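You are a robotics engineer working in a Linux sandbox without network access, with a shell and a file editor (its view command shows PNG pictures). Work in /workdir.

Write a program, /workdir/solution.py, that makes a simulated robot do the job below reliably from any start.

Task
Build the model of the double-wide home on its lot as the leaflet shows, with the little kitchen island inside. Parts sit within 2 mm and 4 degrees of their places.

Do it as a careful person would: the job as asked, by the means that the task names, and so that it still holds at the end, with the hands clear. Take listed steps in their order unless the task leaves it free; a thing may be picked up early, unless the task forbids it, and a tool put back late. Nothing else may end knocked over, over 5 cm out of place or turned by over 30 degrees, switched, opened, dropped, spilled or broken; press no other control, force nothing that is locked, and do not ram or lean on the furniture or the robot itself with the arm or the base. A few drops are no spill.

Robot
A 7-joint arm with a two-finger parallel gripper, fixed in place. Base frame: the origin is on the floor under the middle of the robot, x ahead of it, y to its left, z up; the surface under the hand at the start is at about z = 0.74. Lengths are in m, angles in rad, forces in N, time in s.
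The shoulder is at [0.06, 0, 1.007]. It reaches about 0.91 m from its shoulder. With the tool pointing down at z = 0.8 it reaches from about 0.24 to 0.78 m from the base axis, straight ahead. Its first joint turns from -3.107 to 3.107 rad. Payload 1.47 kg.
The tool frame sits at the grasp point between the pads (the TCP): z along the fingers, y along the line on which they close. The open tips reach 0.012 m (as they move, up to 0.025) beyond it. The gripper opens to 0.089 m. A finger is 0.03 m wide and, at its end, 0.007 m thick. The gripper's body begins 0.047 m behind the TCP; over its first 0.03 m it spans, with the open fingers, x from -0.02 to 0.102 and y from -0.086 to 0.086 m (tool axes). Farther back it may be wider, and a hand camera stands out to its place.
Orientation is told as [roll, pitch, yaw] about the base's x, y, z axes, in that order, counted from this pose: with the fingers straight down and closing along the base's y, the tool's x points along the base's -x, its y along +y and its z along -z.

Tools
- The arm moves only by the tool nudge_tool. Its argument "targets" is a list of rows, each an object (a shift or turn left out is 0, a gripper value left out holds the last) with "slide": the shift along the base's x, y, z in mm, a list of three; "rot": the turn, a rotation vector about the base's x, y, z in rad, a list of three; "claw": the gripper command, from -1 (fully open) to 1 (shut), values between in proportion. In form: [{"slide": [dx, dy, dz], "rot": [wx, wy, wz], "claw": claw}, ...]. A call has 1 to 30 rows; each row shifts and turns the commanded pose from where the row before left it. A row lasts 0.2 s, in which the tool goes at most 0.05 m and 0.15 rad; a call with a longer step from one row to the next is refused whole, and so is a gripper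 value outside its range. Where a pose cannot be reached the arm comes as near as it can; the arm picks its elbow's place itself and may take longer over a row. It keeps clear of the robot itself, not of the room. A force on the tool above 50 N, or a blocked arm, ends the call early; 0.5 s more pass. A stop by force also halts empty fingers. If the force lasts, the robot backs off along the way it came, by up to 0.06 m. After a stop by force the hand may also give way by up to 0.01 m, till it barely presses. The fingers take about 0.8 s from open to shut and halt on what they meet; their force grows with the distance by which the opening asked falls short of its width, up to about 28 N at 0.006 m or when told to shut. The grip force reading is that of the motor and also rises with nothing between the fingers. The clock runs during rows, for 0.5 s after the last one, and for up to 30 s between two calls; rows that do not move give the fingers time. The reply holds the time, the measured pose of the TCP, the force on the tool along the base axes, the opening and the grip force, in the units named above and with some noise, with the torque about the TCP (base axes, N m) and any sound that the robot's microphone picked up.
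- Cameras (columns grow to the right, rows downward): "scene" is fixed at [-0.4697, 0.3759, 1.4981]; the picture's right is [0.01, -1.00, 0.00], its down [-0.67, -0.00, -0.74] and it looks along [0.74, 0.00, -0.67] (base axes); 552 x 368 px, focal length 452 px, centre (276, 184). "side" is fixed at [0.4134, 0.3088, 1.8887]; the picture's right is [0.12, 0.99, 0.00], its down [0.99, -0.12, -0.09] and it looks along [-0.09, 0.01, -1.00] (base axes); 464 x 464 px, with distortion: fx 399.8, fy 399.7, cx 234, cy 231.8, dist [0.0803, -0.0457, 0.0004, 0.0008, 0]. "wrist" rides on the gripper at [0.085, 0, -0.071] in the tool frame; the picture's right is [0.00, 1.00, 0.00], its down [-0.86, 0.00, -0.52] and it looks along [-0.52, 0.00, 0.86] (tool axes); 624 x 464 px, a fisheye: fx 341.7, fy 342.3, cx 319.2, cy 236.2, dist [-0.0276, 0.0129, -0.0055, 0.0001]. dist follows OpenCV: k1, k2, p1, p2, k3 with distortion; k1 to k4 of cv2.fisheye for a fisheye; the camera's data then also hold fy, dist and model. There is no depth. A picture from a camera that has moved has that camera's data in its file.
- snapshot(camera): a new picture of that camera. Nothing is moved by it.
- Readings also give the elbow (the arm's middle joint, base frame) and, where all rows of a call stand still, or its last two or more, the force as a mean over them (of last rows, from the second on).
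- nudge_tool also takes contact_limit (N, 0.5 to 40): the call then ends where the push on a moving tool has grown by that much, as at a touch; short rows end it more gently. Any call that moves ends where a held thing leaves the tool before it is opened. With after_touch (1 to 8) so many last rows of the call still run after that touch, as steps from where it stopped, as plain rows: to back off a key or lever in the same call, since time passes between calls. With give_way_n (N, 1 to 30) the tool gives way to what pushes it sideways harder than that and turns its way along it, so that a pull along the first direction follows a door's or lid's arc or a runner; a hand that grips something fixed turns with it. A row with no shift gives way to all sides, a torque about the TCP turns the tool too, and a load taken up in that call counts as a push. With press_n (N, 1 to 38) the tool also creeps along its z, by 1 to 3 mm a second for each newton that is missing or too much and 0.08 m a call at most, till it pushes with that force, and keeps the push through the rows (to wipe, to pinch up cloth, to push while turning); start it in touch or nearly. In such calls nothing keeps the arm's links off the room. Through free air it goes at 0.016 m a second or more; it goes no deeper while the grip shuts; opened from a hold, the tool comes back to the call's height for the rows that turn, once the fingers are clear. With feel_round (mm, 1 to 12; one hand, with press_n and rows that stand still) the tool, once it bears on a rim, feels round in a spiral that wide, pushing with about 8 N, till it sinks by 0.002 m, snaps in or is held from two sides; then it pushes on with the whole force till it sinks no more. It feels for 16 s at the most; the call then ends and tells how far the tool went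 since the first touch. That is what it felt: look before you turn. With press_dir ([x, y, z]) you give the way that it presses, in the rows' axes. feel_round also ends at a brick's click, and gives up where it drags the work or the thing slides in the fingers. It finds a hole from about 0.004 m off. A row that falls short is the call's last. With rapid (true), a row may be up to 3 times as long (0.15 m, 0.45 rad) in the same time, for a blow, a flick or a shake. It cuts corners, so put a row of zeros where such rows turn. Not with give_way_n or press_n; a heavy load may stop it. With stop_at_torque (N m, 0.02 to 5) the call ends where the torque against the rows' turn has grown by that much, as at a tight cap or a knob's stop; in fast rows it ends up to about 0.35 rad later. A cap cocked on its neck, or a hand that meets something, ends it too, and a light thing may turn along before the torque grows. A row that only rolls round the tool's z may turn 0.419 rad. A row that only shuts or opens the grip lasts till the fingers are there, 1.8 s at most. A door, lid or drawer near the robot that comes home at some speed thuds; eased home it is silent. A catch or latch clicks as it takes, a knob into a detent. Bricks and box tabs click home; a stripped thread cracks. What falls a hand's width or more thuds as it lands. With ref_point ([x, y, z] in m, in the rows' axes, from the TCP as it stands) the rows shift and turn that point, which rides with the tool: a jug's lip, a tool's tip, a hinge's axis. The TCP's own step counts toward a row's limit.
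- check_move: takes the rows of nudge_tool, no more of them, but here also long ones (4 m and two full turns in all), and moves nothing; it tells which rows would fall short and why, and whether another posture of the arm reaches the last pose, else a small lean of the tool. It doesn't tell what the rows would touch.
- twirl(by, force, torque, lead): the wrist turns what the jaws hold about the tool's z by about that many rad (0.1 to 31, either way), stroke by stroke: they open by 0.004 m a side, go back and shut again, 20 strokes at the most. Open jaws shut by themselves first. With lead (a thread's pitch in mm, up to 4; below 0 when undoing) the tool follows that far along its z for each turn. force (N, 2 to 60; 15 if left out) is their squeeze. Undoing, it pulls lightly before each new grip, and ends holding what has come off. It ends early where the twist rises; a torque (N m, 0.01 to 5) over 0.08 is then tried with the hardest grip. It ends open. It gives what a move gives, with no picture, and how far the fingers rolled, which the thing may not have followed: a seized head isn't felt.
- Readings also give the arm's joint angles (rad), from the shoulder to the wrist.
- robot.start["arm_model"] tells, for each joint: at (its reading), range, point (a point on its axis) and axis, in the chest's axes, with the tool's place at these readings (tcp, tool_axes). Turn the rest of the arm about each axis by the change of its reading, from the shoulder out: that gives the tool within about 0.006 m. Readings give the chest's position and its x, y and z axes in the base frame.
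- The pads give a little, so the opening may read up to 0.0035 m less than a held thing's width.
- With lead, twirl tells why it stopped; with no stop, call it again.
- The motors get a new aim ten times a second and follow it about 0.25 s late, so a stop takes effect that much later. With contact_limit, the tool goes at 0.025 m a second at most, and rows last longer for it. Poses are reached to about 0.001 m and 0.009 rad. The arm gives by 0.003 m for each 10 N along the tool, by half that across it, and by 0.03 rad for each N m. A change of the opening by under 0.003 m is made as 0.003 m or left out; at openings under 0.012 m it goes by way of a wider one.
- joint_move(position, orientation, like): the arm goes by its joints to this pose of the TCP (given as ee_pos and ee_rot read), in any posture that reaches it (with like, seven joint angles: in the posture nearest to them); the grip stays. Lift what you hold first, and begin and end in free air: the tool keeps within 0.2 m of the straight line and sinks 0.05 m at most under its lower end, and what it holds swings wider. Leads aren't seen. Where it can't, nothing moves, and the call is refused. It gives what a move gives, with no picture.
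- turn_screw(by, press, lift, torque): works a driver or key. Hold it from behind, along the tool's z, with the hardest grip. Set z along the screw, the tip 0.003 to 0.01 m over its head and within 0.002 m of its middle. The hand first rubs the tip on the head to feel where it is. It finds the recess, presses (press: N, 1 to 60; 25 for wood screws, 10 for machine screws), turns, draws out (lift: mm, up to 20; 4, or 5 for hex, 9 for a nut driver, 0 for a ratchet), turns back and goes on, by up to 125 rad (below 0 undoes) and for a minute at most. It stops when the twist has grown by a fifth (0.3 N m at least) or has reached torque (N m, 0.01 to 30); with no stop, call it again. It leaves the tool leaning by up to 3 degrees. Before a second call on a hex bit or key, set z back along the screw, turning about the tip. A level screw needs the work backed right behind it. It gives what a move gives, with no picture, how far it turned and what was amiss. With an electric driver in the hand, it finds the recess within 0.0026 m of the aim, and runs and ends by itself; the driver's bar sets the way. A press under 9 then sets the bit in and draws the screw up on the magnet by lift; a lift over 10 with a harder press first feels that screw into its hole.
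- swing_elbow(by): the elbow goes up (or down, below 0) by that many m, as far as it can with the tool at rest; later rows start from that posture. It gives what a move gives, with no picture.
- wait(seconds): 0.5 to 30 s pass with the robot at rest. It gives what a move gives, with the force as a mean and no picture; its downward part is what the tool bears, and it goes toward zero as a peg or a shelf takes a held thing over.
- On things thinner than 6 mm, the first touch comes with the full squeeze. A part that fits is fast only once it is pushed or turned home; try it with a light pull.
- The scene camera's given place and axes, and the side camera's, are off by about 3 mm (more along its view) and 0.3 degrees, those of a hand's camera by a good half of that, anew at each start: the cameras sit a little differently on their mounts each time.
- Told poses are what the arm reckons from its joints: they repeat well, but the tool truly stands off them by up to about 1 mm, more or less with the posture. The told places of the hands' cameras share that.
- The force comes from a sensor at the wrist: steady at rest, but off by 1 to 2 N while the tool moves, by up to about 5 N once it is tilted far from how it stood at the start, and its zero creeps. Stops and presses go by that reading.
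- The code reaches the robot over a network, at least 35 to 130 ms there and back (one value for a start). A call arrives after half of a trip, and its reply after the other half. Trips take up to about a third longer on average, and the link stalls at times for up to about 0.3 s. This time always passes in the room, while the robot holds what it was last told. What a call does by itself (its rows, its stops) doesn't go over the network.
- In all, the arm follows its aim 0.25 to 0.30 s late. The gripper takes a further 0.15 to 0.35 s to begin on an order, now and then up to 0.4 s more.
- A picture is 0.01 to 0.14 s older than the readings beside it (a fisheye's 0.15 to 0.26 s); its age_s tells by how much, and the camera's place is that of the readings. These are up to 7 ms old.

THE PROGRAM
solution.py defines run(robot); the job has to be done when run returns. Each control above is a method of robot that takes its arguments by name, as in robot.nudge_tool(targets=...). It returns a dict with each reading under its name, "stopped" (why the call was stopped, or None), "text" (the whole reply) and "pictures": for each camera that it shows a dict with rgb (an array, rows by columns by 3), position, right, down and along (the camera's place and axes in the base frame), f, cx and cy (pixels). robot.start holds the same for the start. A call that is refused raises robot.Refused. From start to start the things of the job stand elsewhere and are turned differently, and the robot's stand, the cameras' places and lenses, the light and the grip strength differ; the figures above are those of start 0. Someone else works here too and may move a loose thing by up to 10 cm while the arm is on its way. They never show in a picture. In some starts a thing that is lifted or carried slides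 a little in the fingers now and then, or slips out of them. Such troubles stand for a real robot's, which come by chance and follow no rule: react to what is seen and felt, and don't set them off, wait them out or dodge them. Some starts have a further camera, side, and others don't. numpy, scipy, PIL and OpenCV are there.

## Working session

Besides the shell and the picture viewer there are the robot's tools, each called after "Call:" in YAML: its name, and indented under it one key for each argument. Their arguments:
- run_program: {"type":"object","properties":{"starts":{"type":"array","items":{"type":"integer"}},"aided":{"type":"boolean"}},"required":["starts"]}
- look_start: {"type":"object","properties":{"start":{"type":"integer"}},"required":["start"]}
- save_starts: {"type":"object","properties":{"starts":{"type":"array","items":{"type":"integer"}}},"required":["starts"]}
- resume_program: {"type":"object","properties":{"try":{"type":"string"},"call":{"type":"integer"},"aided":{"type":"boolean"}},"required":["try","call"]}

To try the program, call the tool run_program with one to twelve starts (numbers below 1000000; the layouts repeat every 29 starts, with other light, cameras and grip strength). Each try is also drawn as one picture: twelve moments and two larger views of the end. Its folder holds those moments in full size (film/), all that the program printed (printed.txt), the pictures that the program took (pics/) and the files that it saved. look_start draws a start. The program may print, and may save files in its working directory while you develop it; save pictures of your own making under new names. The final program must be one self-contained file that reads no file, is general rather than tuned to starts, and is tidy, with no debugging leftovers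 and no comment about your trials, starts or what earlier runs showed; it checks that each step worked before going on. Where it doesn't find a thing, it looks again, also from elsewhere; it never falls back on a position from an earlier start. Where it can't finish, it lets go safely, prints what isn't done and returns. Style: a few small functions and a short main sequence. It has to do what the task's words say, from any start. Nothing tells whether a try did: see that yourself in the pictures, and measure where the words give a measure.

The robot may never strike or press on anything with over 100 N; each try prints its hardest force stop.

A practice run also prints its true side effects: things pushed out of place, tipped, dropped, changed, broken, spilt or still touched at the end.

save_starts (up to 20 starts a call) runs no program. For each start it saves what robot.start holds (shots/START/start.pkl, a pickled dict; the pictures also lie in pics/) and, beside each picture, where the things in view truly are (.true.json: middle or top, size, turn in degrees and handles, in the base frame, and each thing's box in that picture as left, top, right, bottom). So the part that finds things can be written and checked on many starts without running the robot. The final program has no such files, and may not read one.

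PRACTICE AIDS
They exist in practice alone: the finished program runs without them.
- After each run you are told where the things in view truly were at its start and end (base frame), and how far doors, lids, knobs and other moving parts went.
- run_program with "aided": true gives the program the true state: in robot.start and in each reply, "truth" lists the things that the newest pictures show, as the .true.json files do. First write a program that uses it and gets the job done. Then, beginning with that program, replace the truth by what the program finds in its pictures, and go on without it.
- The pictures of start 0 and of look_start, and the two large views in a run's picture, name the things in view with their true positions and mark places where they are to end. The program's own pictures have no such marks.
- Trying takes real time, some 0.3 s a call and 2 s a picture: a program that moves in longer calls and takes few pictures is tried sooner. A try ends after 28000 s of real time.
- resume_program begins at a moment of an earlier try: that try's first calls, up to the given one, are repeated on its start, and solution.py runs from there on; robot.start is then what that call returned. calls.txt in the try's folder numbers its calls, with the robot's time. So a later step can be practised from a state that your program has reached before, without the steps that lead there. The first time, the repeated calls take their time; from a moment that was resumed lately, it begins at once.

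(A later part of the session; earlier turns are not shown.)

```bash
cd /workdir; cat src/40_arm.py src/50_plan.py
```

```text
# ---------------------------------------------------------------- the arm

SHOULDER = np.array([60.0, 0.0, 1007.0])
LINKS = [(0, 0, 0), (-90, 0, 0), (90, 0, 293), (90, 52.5, 0), (90, 77.5, 342.5), (90, 0, 0), (-90, 76, 247)]
JOINT_LOW = np.array([-3.0, -1.98, -3.0, 0.0, -3.0, -1.6, -3.0])
JOINT_HIGH = np.array([3.0, 2.0, 3.0, 3.11, 3.0, 3.05, 3.0])
DOWN = np.diag([-1.0, 1.0, -1.0, 1.0])
WIDEST = 88.8
MAST = np.array([-100.0, 170.0])
POLE = obstacle(np.eye(4), lathe(*MAST, (TABLE, 62), (1700, 62)))
COLUMN = obstacle(np.eye(4), lathe(*SHOULDER[:2], (TABLE, 72), (1060, 72)))


def about(axis, angle):
    """Rotation matrices about x (0) or z (2), for one angle or many."""
    c, s = np.cos(angle), np.sin(angle)
    o, l = 0 * c, 0 * c + 1
    rows = [l, o, o, o, c, -s, o, s, c] if axis == 0 else [c, -s, o, s, c, o, o, o, l]
    return np.stack(rows, -1).reshape(*np.shape(angle), 3, 3)


def link_frames(q):
    """Origin and axes of each link, the tool last, for one posture or many."""
    p, R, frames = SHOULDER, np.eye(3), []
    for i, (turn, a, d) in enumerate(LINKS):
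        p = p + R[..., 0] * a
        R = R @ about(0, np.radians(turn)) @ about(2, np.pi - q[..., i] if i == 3 else q[..., i])
        p = p + R[..., 2] * d
        frames.append((p, R))
    return frames


def tool_at(q):
    return frame(*link_frames(q)[6])


def postures(tool):
    """Joint angles that give this tool pose, in closed form for many angles of the last joint."""
    q7 = np.tile(np.linspace(-2.99, 2.99, 300), 2)
    square = about(0, np.pi / 2)
    R6 = tool[:3, :3] @ about(2, -q7) @ square
    v = np.einsum('nji,nj->ni', R6, SHOULDER - tool[:3, 3] + 247 * tool[:3, 2] + 76 * R6[:, :, 0])
    upper, fore = np.hypot(52.5, 293), np.hypot(77.5, 342.5)
    with np.errstate(invalid='ignore'):
        q4 = np.arccos((upper ** 2 + fore ** 2 - (v * v).sum(1)) / (2 * upper * fore))
        q4 -= np.arctan2(52.5, 293) + np.arctan2(77.5, 342.5)
        v5 = (about(2, -q4) @ [-52.5, -293, 0] - [77.5, -342.5, 0]) @ square
        q6 = np.arcsin(v5[:, 2] / np.hypot(v[:, 0], v[:, 1]))
    q6 = np.r_[q6[:300], np.pi - q6[300:]] - np.arctan2(v[:, 1], v[:, 0])
    R56 = square @ about(2, q6)
    u = np.einsum('nij,nj->ni', R56, v)
    q5 = np.arctan2(v5[:, 1], v5[:, 0]) - np.arctan2(u[:, 1], u[:, 0])
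    R3 = R6 @ np.swapaxes(square @ about(2, q4) @ square @ about(2, q5) @ R56, 1, 2)
    q1, q3 = np.arctan2(R3[:, 1, 2], R3[:, 0, 2]), np.arctan2(R3[:, 2, 1], -R3[:, 2, 0])
    q2 = np.arccos(np.clip(R3[:, 2, 2], -1, 1))
    q = np.vstack([np.stack([q1 + k * np.pi, q2 * (1 - 2 * k), q3 + k * np.pi, np.pi - q4, q5, q6, q7], 1) for k in (0, 1)])
    q = (q + np.pi) % (2 * np.pi) - np.pi
    return q[((q > JOINT_LOW) & (q < JOINT_HIGH)).all(1)]


def awkwardness(q):
    """Zero for an arm that lies in one upright plane, with its joints far from their ends and its elbow off the mast."""
    from_mast = norm(link_frames(q)[3][0][..., :2] - MAST, axis=-1)
    near_ends = np.maximum(abs(q[..., 3:] - [1.65, 0, 0.75, 0]) - [1.25, 1.4, 1.85, 2.85], 0) @ [3, 2, 2, 2]
    return abs(q[..., 2]) + 0.4 * abs(q[..., 4]) + near_ends + 0.03 * np.maximum(175 - from_mast, 0)


def tip(opening):
    """How far the finger tips reach beyond the tool frame."""
    return np.sqrt(55 ** 2 - (opening / 2 - 9) ** 2) - 29.9


def hand_balls(*openings):
    """Balls (x, y, z, radius) in the tool frame that fill the fingers at these openings, the gripper and the camera."""
    side = [(0, 24, -102, 34), (0, 12, -135, 40)]
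    for opening in openings:
        half, end = opening / 2, tip(opening)
        side += [(x, half + r, end - up, r) for up, r in ((3, 3.5), (9, 4.4), (17, 5.2), (26, 6.2), (36, 7.2))
                 for x in np.linspace(r - 15.5, 15.5 - r, 5)]
        side += [(x, half + 12, end - 48, 12) for x in (-7, 7)] + [(0, half + 17, end - 66, 19), (0, half + 29, end - 64, 13)]
    middle = [(88, 0, -76, 20), (55, 0, -92, 16), (-44, 0, -108, 28), (0, 0, -180, 45), (0, 0, -240, 55)]
    return np.vstack([side, np.array(side) * [1, -1, 1, 1], middle])


def hand_shape(opening):
    """What may hide things from the wrist camera, in the tool frame."""
    y, z = opening / 2, tip(opening)
    solids = [box(-38, 38, -52, 52, -150, -62)]
    for side in (1, -1):
        solids.append(bar(-16, 16, (y + 3, z), (y + 8, z), (y + 3, z - 42), (y + 20, z - 42)) * [1, side, 1])
        solids.append(bar(-19, 19, (y + 3, z - 36), (y + 20, z - 36), (y + 36, z - 58), (y + 30, z - 72),
                          (10, -90), (10, -70)) * [1, side, 1])
    return [Solid(corners) for corners in solids]


def forearm_room(q, obstacles):
    """How far the forearm keeps from the obstacles in each posture."""
    frames = link_frames(q)
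    (elbow, _), (wrist, _) = frames[3], frames[5]
    return clearance(elbow[:, None] + (wrist - elbow)[:, None] * np.linspace(0, 1, 6)[:, None], 72, obstacles)


def room(q, balls, obstacles):
    """For each posture, how far the forearm and these balls at the tool keep from the robot's stand and from each obstacle."""
    p, R = link_frames(q)[6]
    hand, radii = p[:, None] + balls[:, :3] @ np.swapaxes(R, 1, 2), balls[:, 3]
    gaps = [np.minimum(clearance(hand, radii, [one]), forearm_room(q, [one])) for one in (POLE, *obstacles)]
    return np.stack([clearance(hand, radii, [COLUMN]), *gaps], 1)


def posture(tool, obstacles, like=None):
    """The handiest posture for a tool pose that has room and is near to like; None if there is none."""
    q = postures(tool)
    cost = awkwardness(q) + (0 if like is None else 2 * np.maximum(abs(q - like).max(1, initial=0) - 0.7, 0))
    q, cost = q[cost < 3], cost[cost < 3]
    gap = forearm_room(q, [POLE, *obstacles])
    return q[np.where(gap > 5, cost - gap / 50, np.inf).argmin()] if (gap > 5).any() else None


def between(a, b, step):
    """Postures from a to b such that no part of the arm goes much more than step from one to the next."""
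    n = int(abs(b - a) @ [600, 600, 400, 400, 250, 250, 130] / step) + 2
    return a + (b - a) * np.linspace(0, 1, n)[:, None]


def route(start, goal, balls, obstacles):
    """The lowest chain of postures from start to goal whose straight links keep clear, or None.

    Only near its ends may it be as close to an obstacle as they are.
    """
    stops, ways = [start, goal], [(0, 0), (70, 0), (150, 0), (250, 0), (70, 70), (70, -70), (130, 130), (130, -130)]
    for q, up, (back, aside) in itertools.product((start, goal), (0, 30, 70, 140, 260), ways):
        x, y = unit(SHOULDER[:2] - tool_at(q)[:2, 3])
        stops.append(posture(flat(x * back - y * aside, y * back + x * aside, up) @ tool_at(q), obstacles, q) if up or back else None)
    stops = np.array([q for q in stops if q is not None])
    places, ends = link_frames(stops)[6][0], room(stops[:2], balls, obstacles)

    def is_clear(q):
        away = norm(link_frames(q)[6][0][:, None] - places[:2], axis=2)
        return (room(q, balls, obstacles) >= (ends - 1 + away[..., None] / 25).min(1).clip(max=12)).all(1)

    queue, done, free = [(0.0, 0.0, [0])], set(), np.flatnonzero(is_clear(stops))
    while queue:
        _, cost, path = heapq.heappop(queue)
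        here = path[-1]
        if here in done or len(path) > 1 and not is_clear(between(*stops[path[-2:]], 12)).all():
            continue
        if here == 1:
            return stops[path]
        done.add(here)
        for k in free:
            more = cost + 40 + norm(places[k] - places[here]) + 2 * abs(places[k, 2] - places[here, 2])
            heapq.heappush(queue, (more + norm(places[k] - places[1]), more, path + [k]))
    return None


class Arm:
    """The robot's controls in mm and poses, with the latest readings and the pose that the tool is aimed at."""

    def __init__(self, robot):
        self.robot, self.aim, self.width = robot, None, 0.0
        self.note(robot.start)

    def note(self, reply):
        """Takes in the readings. The width is that of what the fingers are meant to hold."""
        turn = Rotation.from_euler('xyz', reply['ee_rot']).as_matrix()
        self.tool = frame(1000 * np.array(reply['ee_pos']), turn) @ DOWN
        self.q = np.array(reply['joint angles'])
        self.opening = 1000 * reply['opening']
        self.stopped = reply.get('stopped')
        if self.aim is None or self.stopped or norm((self.aim - self.tool)[:3, 3]) > 5:
            self.aim = self.tool
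        if self.width and (self.opening < self.width / 2 or 'left the tool' in (self.stopped or '')):
            self.width = 0.0
            raise Slipped('it slipped out of the fingers')

    def swing(self, q):
        """Goes straight by the joints to this posture, in shorter steps where a long one is refused."""
        tool, span, reply = tool_at(q), abs(q - self.q).max(), None
        angles = Rotation.from_matrix((tool @ DOWN)[:3, :3]).as_euler('xyz')
        if span < 1.5:
            with contextlib.suppress(self.robot.Refused):
                reply = self.robot.joint_move(position=(tool[:3, 3] / 1000).tolist(), orientation=angles.tolist(), like=q.tolist())
        if reply is None and span > 0.3:
            self.swing((self.q + q) / 2)
            return self.swing(q)
        if reply is None:
            raise Failed('the arm refuses the move')
        self.aim = tool
        self.note(reply)
        if self.stopped or abs(q - self.q).max() > span / 2 + 0.1:
            raise Failed('the arm did not get there')

    def slide(self, goal, step=25.0, **limits):
        """Goes straight to this tool pose, by rows of at most step."""
        shift = goal[:3, 3] - self.aim[:3, 3]
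        turn = Rotation.from_matrix(goal[:3, :3] @ self.aim[:3, :3].T).as_rotvec()
        n = int(np.clip(np.ceil(max(norm(shift) / step, norm(turn) / 0.1)), 1, 30))
        self.aim = goal
        self.note(self.robot.nudge_tool(targets=[{'slide': (shift / n).tolist(), 'rot': (turn / n).tolist()}] * n, **limits))

    def press(self, force, **search):
        """Bears straight down with this force."""
        self.note(self.robot.nudge_tool(targets=[{}] * 5, press_n=force, press_dir=[0, 0, -1], **search))
        self.aim = self.tool

    def rise(self, height, step=25.0):
        self.slide(flat(z=height) @ self.aim, step)

    def open(self, opening):
        self.width = 0.0
        self.note(self.robot.nudge_tool(targets=[{'claw': float(np.clip(1 - 2 * opening / WIDEST, -1, 1))}]))

    def picture(self):
        self.note(self.robot.wait(seconds=0.5))
        return self.robot.snapshot(camera='wrist')['pictures']['wrist']
# ---------------------------------------------------------------- choosing a grip

SPARE = 10.0
CRUISE = 115.0
RETREAT = 30.0


def slab(height):
    """The table with a layer of this height on it."""
    return obstacle(flat(z=TABLE), block(2000, 2000, -100, height))


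def placed(tools, balls):
    """The centres of the tool's balls for many poses of it."""
    return tools[:, None, :3, 3] + balls[:, :3] @ np.swapaxes(tools[:, :3, :3], 1, 2)


def aloft(tool, balls, height=CRUISE):
    """The tool raised till all its balls are at this height over the table."""
    return flat(z=max(TABLE + height - (apply(tool, balls[:, :3])[:, 2] - balls[:, 3]).min(), 0)) @ tool


def load_balls(part, grip):
    """Balls on a part's edges, in the frame of the tool that holds it."""
    P = apply(inv(grip), part.shape.points[::len(part.shape.points) // 80])
    return np.c_[P, np.full(len(P), 2.0)]


def lean(tools):
    return np.arccos(np.clip(-tools[..., 2, 2], -1, 1))


def grips(part):
    """The ways to hold a part where it lies: tool poses in its frame, widths and costs. Deep, central grips are best."""
    found = []
    ways = itertools.product((0, np.pi), np.arange(36) * np.pi / 18, (0, -4, 4, -9, 9, -16, 16, -24, 24), range(-2, 17, 2))
    flip, pitch, shift, depth = np.array(list(ways)).T
    for centre, axis, width, extra in part.holds:
        base = Rotation.align_vectors([axis], [[0, 1, 0]])[0]
        tools = twists(np.c_[np.zeros((len(flip), 3)), (base * Rotation.from_euler('zy', np.c_[flip, pitch])).as_rotvec()])
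        tools[:, :3, 3] = centre + tools[:, :3, 0] * shift[:, None] + tools[:, :3, 2] * (depth - tip(width))[:, None]
        keep = lean(part.pose @ tools) < 1.1
        pad = np.array(list(itertools.product(range(-12, 13, 4), (width / 2 - 1.2, 1.2 - width / 2), range(1, 24, 2))))
        touching = part.shape.distance(placed(tools[keep], pad * [1, 1, -1] + [0, 0, tip(width)])) < 0
        area = 8 * np.minimum(*(touching[:, pad[:, 1] * side > 0].sum(1) for side in (-1, 1)))
        overlap = (touching * pad[:, 2]).max(1, initial=0)
        cost = abs(shift[keep]) / 12 - np.log(area.clip(25, 250) / 250) / 2 + (19 - overlap).clip(0) / 15 + (width < 6) / 2 + extra
        found.append([column[area > 20] for column in (tools[keep], np.full(len(cost), width), cost)])
    return [np.concatenate(column) for column in zip(*found)]


def leeway(tools, widths, things, steps, enough, bulk=1.0):
    """How far the open hand keeps from the things when it goes back along its fingers and up by each of the steps."""
    gap = np.where(lean(tools) < 1.1, enough, 0)
    for width in set(widths):
        balls = hand_balls(width + SPARE, width + 5)
        for back, up in steps:
            todo = (widths == width) & (gap > 1)
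            if todo.any():
                centres = placed(tools[todo] @ flat(z=-back), balls) + [0, 0, up]
                gap[todo] = np.minimum(gap[todo], clearance(centres, balls[:, 3] * bulk, things, enough))
    return gap


def snugness(tools, widths, part):
    """The cost of how near the open hand comes to the part that it is to hold."""
    gap = leeway(part.pose @ tools, widths, [part], ((0, 0), (15, 0), (RETREAT, 0), (RETREAT, 25), (RETREAT, 70)), 3.0)
    return np.where(gap > 1.2, (2.2 - gap).clip(0), np.inf)


def difficulty(tools, widths, things):
    """The cost of bringing the hand to each of these poses among the things, and up from it; infinite where it does not fit."""
    gap = leeway(tools, widths, things, ((0, 0), (0, 12), (0, 30), (0, 70), (15, 0), (RETREAT, 0), (RETREAT, 30), (RETREAT, 80)), 15.0, 1.15)
    return 2.5 * lean(tools) + np.where(gap > 1, 1.2 / gap.clip(1), np.inf)


def approach(tool, balls, obstacles, height=CRUISE):
    """The postures above this tool pose and at it, or None if the arm does not get there."""
    low = posture(tool, obstacles)
    high = None if low is None else posture(aloft(tool, balls, height), obstacles, low)
    return None if high is None or room(np.array([high, low]), balls, []).min() < 8 else np.array([high, low])


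def plan(part, goals, things):
    """The best grip, as (cost, tool pose in the part's frame, width, goal), to take the part to one of the goals.

    A small part may be let go just above the table, where leaning fingers get no lower.
    """
    tools, widths, costs = grips(part)
    for tool in part.shunned:
        costs += 0.6 * (norm(tools[:, :3, :3] - tool[:3, :3], axis=(1, 2)) < 0.3)
    things, leans = [slab(0), *things], np.min([np.full(len(tools), np.inf)] + [lean(goal @ tools) for goal in goals], 0)
    least = np.where(leans < 1.1, costs + 2.5 * (lean(part.pose @ tools) + leans), np.inf)
    best, strains = (np.inf, None, None, None), {}
    on_table = all(apply(goal, part.shape.corners)[:, 2].min() < TABLE + 1 for goal in goals)

    def strain(place, k):
        key = place.tobytes(), tools[k, :3, :3].round(2).tobytes()
        if key not in strains:
            q = approach(place @ tools[k], np.vstack([load_balls(part, tools[k]), hand_balls(widths[k])]), things)
            strains[key] = np.inf if q is None else awkwardness(q).max()
        return strains[key]

    for batch in np.array_split(np.argsort(least), len(least) // 100 + 1):
        batch = batch[least[batch] < best[0]]
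        taking = costs[batch] + difficulty(part.pose @ tools[batch], widths[batch], things)
        batch, taking = batch[taking < best[0]], taking[taking < best[0]]
        taking += snugness(tools[batch], widths[batch], part)
        batch, taking = batch[taking < best[0]], taking[taking < best[0]]
        for goal, lift in itertools.product(goals, (0, 6, 12) if part.small and on_table else (0,)):
            for k, cost in zip(batch, taking + lift / 4 + difficulty(flat(z=lift) @ goal @ tools[batch], widths[batch], things)):
                for place in (part.pose, flat(z=lift) @ goal):
                    cost += strain(place, k) if cost < best[0] else 0
                if cost < best[0]:
                    best = cost, tools[k], widths[k], goal
    return best


def free_places(part, rest, table, things):
    """For each of several headings, the pose in which the part would have most room when it rests steadily like this."""
    P, corners = load_balls(part, np.eye(4))[::2], apply(rest, part.shape.corners)
    if ConvexHull(corners[corners[:, 2] < 1.5, :2]).equations[:, 2].max() > -1.5:
        return []
    spots, places = twists(np.array([(x, y, 0, 0, 0, 0) for x in range(-500, 421, 20) for y in range(-300, -39, 20)])), []
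    for yaw in np.arange(8) * np.pi / 4:
        poses = spots @ flat(yaw=yaw) @ rest
        x, y, _ = np.moveaxis(placed(poses, P), -1, 0)
        gaps = np.minimum(clearance(placed(table @ poses, P), 0, things, 70.0), np.min([x + 540, 450 - x, y + 345], (0, 2)))
        remote = abs(norm((table @ poses)[:, :2, 3] - SHOULDER[:2], axis=1) - 480) + 3 * np.maximum(poses[:, 1, 3] + 120, 0)
        best = np.where(gaps > 12, gaps - remote / 10, -np.inf).argmax()
        places += [table @ poses[best]] if gaps[best] > 12 else []
    return places


def stepping_stones(part, places, goals, things, limit=np.inf):
    """Those of the places from which the part gets to one of the goals at about the least cost, and below the limit."""
    costs = [plan(part.at(place), goals, things)[0] for place in places]
    return [place for place, cost in zip(places, costs) if cost < min(limit, min(costs) + 1)]


def next_move(part, table, things):
    """The grip, width and goal of the best next move of a part, and whether that goal is its seat.

    If no good grip takes it there, it is put down on a free place: upright, or else as few moves from that as can be.
    """
    things = [thing for thing in things if thing is not part]
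    direct = plan(part, part.seats(), things)
    if direct[0] > 5:
        upright, *others = [free_places(part, rest, table, things) for rest in part.rests()]
        goals = stepping_stones(part, upright, part.seats(), things, direct[0] - 1.5)
        for _ in range(4):
            cost, grip, width, goal = plan(part, goals, things)
            if cost < np.inf:
                return grip, width, goal, False
            if direct[0] == np.inf:
                goals = [place for places in others for place in stepping_stones(part, places, goals, things)]
    if direct[0] == np.inf:
        raise Failed('there is no way to grip it')
    return *direct[1:], True
```

```bash
cd /workdir; cat src/60_site.py src/70_job.py
```

```text
# ---------------------------------------------------------------- moving about and looking

class Site:
    """What is known of the table and the things on it, with the arm's ways to move and to look there."""

    def __init__(self, robot):
        self.arm = Arm(robot)
        self.mount = inv(self.arm.tool) @ camera_pose(robot.start['pictures']['wrist'])
        self.correction, self.white, self.table = np.eye(4), None, None
        self.lot, self.leaflet = Thing('lot', lot_shape()), Thing('leaflet', leaflet_shape())
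        self.parts, self.fixtures = kit(self.lot), [slab(310)]
        self.held = self.grip = None

    def things(self):
        return [thing for thing in (self.lot, self.leaflet, *self.parts) if thing.pose is not None]

    def built(self):
        return [self.lot] + [part for part in self.parts if part.seated()]

    def to_do(self):
        return [part for part in self.parts if not part.seated()]

    def on_table(self, P):
        """At which of these spots a part may lie."""
        x, y, _ = apply(inv(self.table), P).T
        return (abs(x) < 750) & (-380 < y) & (y < 90)

    def balls(self):
        hand = hand_balls(self.arm.opening)
        return np.vstack([load_balls(self.held, self.grip), hand]) if self.arm.width else hand

    def cruise(self):
        """The height at which the hand and its load clear all parts."""
        lying = [part for part in self.parts if part.pose is not None and not (self.arm.width and part is self.held)]
        return max([CRUISE] + [apply(part.pose, part.shape.corners)[:, 2].max() - TABLE + 20 for part in lying])

    def climb(self, more=0.0):
        high = aloft(self.arm.aim, self.balls(), self.cruise() + more)
        if high[2, 3] > self.arm.tool[2, 3] + 3:
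            self.arm.slide(high)

    def travel(self, goal):
        """Goes to this posture over everything on the table."""
        self.climb()
        stops = route(self.arm.q, goal, self.balls(), [slab(self.cruise() - 20)] + self.fixtures)
        if stops is None:
            raise Failed('there is no free way')
        for q in stops[1:]:
            self.arm.swing(q)

    def go_above(self, tool):
        """Goes to above this tool pose. A load is carried along the lawn, not over the house."""
        stops = approach(tool, self.balls(), self.fixtures, self.cruise())
        if stops is None:
            raise Failed('the place is out of reach')
        lot, high = self.lot.pose, tool_at(stops[0])
        here, there = (inv(lot) @ self.arm.tool)[:2, 3], (inv(lot) @ high)[:2, 3]
        turnings = np.clip([here[0], there[0]], -190, 190)
        for x in turnings if self.arm.width and np.ptp(turnings) > 60 else []:
            q = posture(frame(lot[:3, :2] @ ([x, -50] - there)) @ high, self.fixtures, stops[0])
            if q is not None and norm([x, -50] - there) > 40 and room(q[None], self.balls(), self.fixtures).min() > 12:
                self.travel(q)
        self.travel(stops[0])

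    def look(self):
        shot = self.arm.picture()
        if self.arm.width:
            self.held.pose = self.arm.tool @ inv(self.grip)
        white = np.array([1.35, 1.27, 1.16]) * shot['rgb'].mean() if self.white is None else self.white
        return Picture(shot, self.arm.tool, self.arm.opening, self.correction, white)

    def look_at(self, spot, distance, side, lean=0.0):
        """Takes a picture of a spot from above, with the camera on about this side of the hand and leaning that way."""
        obstacles, distance = [slab(self.cruise() - 20)] + self.fixtures, distance + self.cruise() - CRUISE
        for farther, more, turn in itertools.product((0, 50), (0, -0.2, 0.2, -0.45, 0.45), (0, 0.5, -0.5, 1, -1)):
            camera = flat(*spot[:2], TABLE, side + turn) @ pitched(lean + more) @ flat(z=distance + farther) @ DOWN @ flat(yaw=-np.pi / 2)
            q = posture(camera @ inv(self.mount), obstacles)
            if q is not None and awkwardness(q) < 1.3 and room(q[None], self.balls(), obstacles).min() > 12:
                with contextlib.suppress(Failed):
                    self.travel(q)
                    return self.look()
        return None

    def look_round(self, spot, distance):
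        """Pictures of a spot from three sides."""
        back = heading(self.table) + np.pi / 2
        pictures = [self.look_at(spot, distance, back + turn, lean) for turn, lean in ((1.3, 0.4), (0, 0), (-1.3, 0.4))]
        if not any(pictures):
            raise Failed('the camera does not get there')
        return list(filter(None, pictures))


def find_lot(site):
    """Finds the lot and the leaflet behind it from high up, and returns the pictures taken."""
    pictures = []
    for azimuth, reach in ((0.4, 350), (-0.3, 350), (1.1, 350), (0.1, 450), (0.8, 450), (-1.1, 350), (1.9, 350)):
        picture = site.look_at(SHOULDER + apply(flat(yaw=azimuth), np.array([reach, 0, 0])), 470, azimuth, 0.15)
        if picture and site.lot.pose is None:
            identify([site.lot], [picture], [], within(SHOULDER, 800))
        if picture and site.lot.pose is not None:
            concrete = apply(site.lot.pose, stripe(-50, 50, 40, 12))
            if site.white is None:
                site.white = picture.white = np.median(picture.sample(picture.project(concrete)), 0)
            pictures.append(picture)
            identify([site.leaflet], [picture], [site.lot], within(site.lot.centre(), 450))
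        if site.leaflet.pose is not None:
            return pictures
    raise Failed('the lot and its leaflet are not in sight')


def survey(site):
    """Finds the lot, the leaflet and the parts, and measures how the camera sits on the hand."""
    site.arm.rise(max(1100 - site.arm.tool[2, 3], 0))
    pictures = find_lot(site)
    stand = bar(-210, 210, (-47, 0), (47, 0), (3, 300), (8, 300))
    window = [box(-2000, 2000, 112, 500, 0, 1000), box(-2000, 2000, 96, 500, 0, 68)]
    site.fixtures = [obstacle(site.leaflet.pose, stand, *window)]
    site.table = site.leaflet.pose @ flat(x=(inv(site.leaflet.pose) @ site.lot.pose)[0, 3])
    back = heading(site.table) + np.pi / 2
    pictures += [site.look_at(site.lot.centre(), 270, back + turn, 0.3) for turn in (np.pi / 2, -np.pi / 2)]
    views = [site.look_at(apply(site.table, np.array([x, -140, 0])), 290, back) for x in (-440, -250, 250, 410)]
    site.correction = calibrate(site.lot, list(filter(None, pictures + views)), [site.leaflet])
    for picture in filter(None, views):
        picture.pose = picture.told @ site.correction
    identify(site.parts, list(filter(None, views)), site.things(), site.on_table)
    search(site, site.arm.tool[:3, 3])


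def sight_building(site, picture, about):
    """Fits the lot and all that is built on it to the picture, best of all about some pose, and tells whether they are there."""
    built, level = site.built(), flat(*site.lot.pose[:2, 3], TABLE, heading(site.lot.pose)) @ inv(site.lot.pose)
    for thing in built:
        thing.pose = level @ thing.pose
    best, move = 0.0, None
    for shift in (2, 6, 12):
        if best < 0.7:
            support, trial = fit(built, [picture], (shift, shift, 1, 0.004, 0.004, shift / 200), site.things(), level @ about)
            best, move = (support, trial) if support > best + 0.03 else (best, move)
    for thing in built * bool(best > 0.5):
        thing.pose = move @ thing.pose
    return best > 0.5


def check_lot(site, pictures):
    """Brings the place of the lot up to date, if the pictures show enough of it."""
    picture = max(pictures, key=lambda picture: picture.share(site.lot, site.things()))
    if picture.share(site.lot, site.things()) > 0.15 and not sight_building(site, picture, site.lot.pose):
        built, before = site.built()[1:], site.lot.pose
        identify([site.lot], pictures, [site.leaflet], within(site.lot.centre(), 300))
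        for part in built:
            part.pose = site.lot.pose @ inv(before) @ part.pose


def is_there(site, part, pictures):
    """Whether the pictures leave no doubt that the part is about where it was. A loose part is fitted to them."""
    share, k = max((picture.share(part, site.things()), k) for k, picture in enumerate(pictures))
    if share < (0.2 if part.seated() else 0.1):
        return True
    slack, pivot = sliding(part, 0.7 if part.seated() else 2)
    support, move = fit([part], [pictures[k]], slack, site.things(), pivot)
    if part.seated():
        return support > 0.5
    part.pose = move @ part.pose if support > 0.35 else part.pose
    return support > 0.35


def best_sighting(site, part, pictures, allowed, guesses):
    """The score and the pose of the part's clearest sighting in the pictures, with some guessed poses among those tried."""
    known = site.things()
    views, guesses = [View(picture, known) for picture in pictures], [part.at(pose) for pose in guesses]
    found = [(judge(guess, views, known, True), guess) for guess in guesses] + sightings(part, views, known, allowed, True)
    return max(((score, seen.pose) for score, seen in found), key=lambda sighting: sighting[0], default=(0, None))


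def locate(site, part, pictures):
    """Looks in the pictures for a part that may lie anyhow, and makes sure of it in new ones."""
    part.pose, seats = None, part.seats()[:2] if part.holder in site.built() else []
    score, pose = best_sighting(site, part, pictures, site.on_table, seats)
    if score > part.shape.sure / 2:
        spot = part.at(pose).centre()
        score, pose = best_sighting(site, part, site.look_round(spot, 240), within(spot, 40 + 1.3 * part.shape.high[0]), [pose, *seats])
    if score > part.shape.sure:
        part.pose = pose
        if part.seated():
            part.pose = min(part.seats(), key=part.offset)
        elif pose[2, 2] > 0.996 and abs(pose[2, 3] - TABLE) < 3:
            part.pose = flat(*pose[:2, 3], TABLE, heading(pose))


def search(site, near):
    """Looks for the parts whose place is not known, all over the table, beginning near a spot."""
    spots = apply(site.table, np.array(list(itertools.product((-450, -230, 0, 210, 400), (-220, -80), (0,)))))
    for spot in sorted(spots, key=lambda spot: norm((spot - near)[:2])):
        missing = [part for part in site.parts if part.pose is None]
        with contextlib.suppress(Failed):
            pictures = missing and site.look_round(spot, 270)
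            for part in missing:
                locate(site, part, pictures)


def take_stock(site, spot):
    """Checks all that is round a spot, and finds the parts that are not where they were."""
    pictures = site.look_round(spot, 270)
    check_lot(site, pictures)
    doubted = {part: None for part in site.parts if part.pose is None}
    doubted.update({part: part.pose for part in site.parts if part.pose is not None and not is_there(site, part, pictures)})
    for part in doubted:
        part.pose = None
    for part, pose in doubted.items():
        part.pose = pose
        if pose is None or not is_there(site, part, pictures):
            locate(site, part, pictures)
    search(site, spot)
# ---------------------------------------------------------------- handling a part

def descend(arm, tool, way=(0, 0, 1)):
    """Goes onto the line that runs this way through a tool pose, then along it to the pose, and stops at a touch."""
    start = frame(np.multiply(way, (arm.aim - tool)[:3, 3] @ way)) @ tool
    if norm((start - arm.aim)[:3, 3]) > 1.5:
        arm.slide(start)
    arm.slide(tool, 5, contact_limit=4)
    if arm.stopped:
        raise Failed('the hand met something on its way')


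def pick(site, part, grip, width):
    """Takes the part up with this grip."""
    arm, back = site.arm, flat(z=-RETREAT)
    near = [other for other in site.to_do() if other.pose is not None and other.shape.distance(apply(inv(other.pose), part.centre())) < 130]

    def sight():
        picture = site.look()
        for other in near:
            if not is_there(site, other, [picture]):
                other.pose = None
                raise Failed(f'the {other.name} is not where it was')

    site.held, site.grip = part, grip
    site.climb()
    arm.open(width + SPARE)
    site.go_above(part.pose @ grip @ back)
    sight()
    descend(arm, part.pose @ grip @ back)
    sight()
    descend(arm, part.pose @ grip, arm.aim[:3, 2])
    sight()
    miss = untwist(inv(part.pose @ grip) @ arm.tool)
    if norm(miss[:3]) > 4:
        raise Failed('the fingers are not round it')
    site.grip = grip @ twist(miss * [1, 0, 1, 0, 1, 0])
    arm.open(0)
    if not -4 < arm.opening - width < 2:
        part.pose = None
        raise Failed('the fingers did not close on it')
    arm.width = arm.opening
    arm.rise(15, 5)


def release(site):
    arm = site.arm
    site.held.pose = arm.tool @ inv(site.grip)
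    arm.open(arm.opening + SPARE)
    arm.slide(arm.aim @ flat(z=-RETREAT), 5)


def sight_load(site, picture):
    """Measures how the held part sits in the fingers, where it may have slid, and tells whether it is still about there.

    The picture does not tell how far off a small part is, so that is taken to be as deep in the fingers as it was.
    """
    tool, part = site.arm.tool, site.held
    level = tool @ pitched(np.arctan2(-tool[2, 0], -tool[2, 2]))
    support, move = fit([part], [picture], (0.3, 0.4, 0.08, 0.003, 0.001, 0.003), site.things(), tool)
    better, slip = fit([part], [picture], (2.5, 0.4, 4, 0.003, 0.07, 0.003), site.things(), level)
    if better > support + 0.08:
        centre = apply(slip, part.centre())
        ray = (centre - picture.pose[:3, 3]) * (part.centre() - centre)[2] / (centre - picture.pose[:3, 3])[2]
        support, move = better, frame(ray * part.small) @ slip
    if support > 0.4:
        site.grip = inv(move @ part.pose) @ tool
    return support > 0.4


def insert(site, part, which):
    """Brings the held part to this one of its seats, pushes it home and lets go."""
    arm = site.arm

    def above(height, aside=0.0):
        return frame(site.lot.pose[:3, :3] @ [0, aside, height]) @ part.seats()[which] @ site.grip

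    def height():
        return (arm.tool - above(0))[2, 3]

    def sight():
        picture = site.look()
        if not sight_building(site, picture, part.seats()[which]):
            raise Failed('the lot is not where it was')
        if part.holder is not site.lot:
            holder = part.holder.pose
            part.holder.pose = fit([part.holder], [picture], (0.4, 0.4, 0.2, 0.002, 0.002, 0.003), site.things(), holder)[1] @ holder
        if not sight_load(site, picture):
            raise Failed('it does not sit in the fingers as it did')

    site.go_above(above(0, part.aside))
    sight()
    descend(arm, above(part.hover, part.aside))
    sight()
    for _ in range(4):
        arm.slide(above(part.hover), 2)
        sight()
        arm.slide(above(part.hover - 2), 2)
        arm.slide(above(-2), 1.2, contact_limit=3.5)
        if part.small and 1.2 < height() - part.depth < 8:
            site.grip = flat(z=height() - part.depth) @ site.grip
            continue
        for search in ({}, {'feel_round': 4}):
            arm.press(5.5, **search)
            if height() < part.depth - 2:
                arm.press(9)
            if height() < 2:
                return release(site)
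    raise Failed('it does not go home')


def check_seat(site, part, which):
    """Looks whether the part that was just let go sits in its seat."""
    picture, part.pose = site.look(), flat(z=3) @ part.seats()[which]
    sight_building(site, picture, part.seats()[which])
    part.pose = part.seats()[which]
    support, move = fit([part], [picture], (2, 2, 2, 0.04, 0.02, 0.02), site.things(), part.pose)
    if support < 0.55 or part.offset(move @ part.pose) > 2.6:
        part.pose = None
        raise Failed('it is not seen to sit in its seat')


def set_down(site, place):
    """Lowers the held part to this place till it touches, and lets go."""
    arm = site.arm
    sight_load(site, site.look())
    arm.slide(flat(z=15) @ place @ site.grip, 5, contact_limit=4)
    if not arm.stopped:
        arm.slide(flat(z=-8) @ place @ site.grip, 1.2, contact_limit=4)
    release(site)
    site.held.pose = place


def free_hand(site):
    """Lays down what the hand holds, on a free place if it gets to one, and goes up with the fingers open."""
    arm, part = site.arm, site.held
    if not arm.width and aloft(arm.aim, site.balls(), site.cruise() - 20)[2, 3] > arm.aim[2, 3]:
        arm.open(max(arm.opening + 4, 14))
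        arm.slide(arm.aim @ flat(z=-RETREAT), 5)
    if arm.width:
        things = [thing for thing in site.things() + site.fixtures if thing is not part]
        places = np.array([place for rest in part.rests() for place in free_places(part, rest, site.table, things)]).reshape(-1, 4, 4)
        costs = difficulty(places @ site.grip, np.full(len(places), arm.width), [slab(0), *things]) - places[:, 2, 2]
        for place in places[np.argsort(costs + norm((places @ site.grip - arm.tool)[:, :3, :3], axis=(1, 2)))[:6]]:
            with contextlib.suppress(Failed):
                if arm.width:
                    site.go_above(place @ site.grip)
                    set_down(site, place)
    if arm.width:
        pose = arm.tool @ inv(site.grip)
        set_down(site, flat(z=TABLE - apply(pose, part.shape.corners)[:, 2].min()) @ pose)
    site.climb()
    arm.open(WIDEST)


# ---------------------------------------------------------------- the job

def advance(site, part):
    """Takes the part to its seat, or else to a free place from which that will be easier."""
    if part.pose is None:
        raise Failed('it is nowhere to be seen')
    grip, width, goal, is_seat = next_move(part, site.table, site.things() + site.fixtures)
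    which = np.argmin([norm(goal - seat) for seat in part.seats()])
    pick(site, part, grip, width)
    if is_seat:
        insert(site, part, which)
        check_seat(site, part, which)
    else:
        site.go_above(goal @ site.grip)
        set_down(site, goal)


def recover(site, part, why):
    """Frees the hand after a mishap, and finds out where things now are."""
    print(f'{part.name}: {why}')
    spot = site.arm.tool[:3, 3]
    if isinstance(why, Slipped):
        part.pose = None
    elif site.held is part:
        part.shunned.append(site.grip)
    with contextlib.suppress(Failed):
        free_hand(site)
        take_stock(site, spot)


def build(site):
    """Works through the leaflet till a last look finds every part in its seat, or one part has had too many tries."""
    tries = {part: 0 for part in site.parts}
    while site.to_do() and max(tries.values()) < 12:
        part = site.to_do()[0]
        tries[part] += 6 if part.pose is None else 1
        try:
            advance(site, part)
            if not site.to_do():
                free_hand(site)
                take_stock(site, site.lot.centre())
        except Failed as why:
            recover(site, part, why)


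def run(robot):
    site = Site(robot)
    try:
        survey(site)
        build(site)
    except Failed as why:
        print(f'Stopped: {why}')
    with contextlib.suppress(Failed):
        free_hand(site)
        site.climb(80)
    if site.to_do():
        print('Not built in:', ', '.join(part.name for part in site.to_do()))
```

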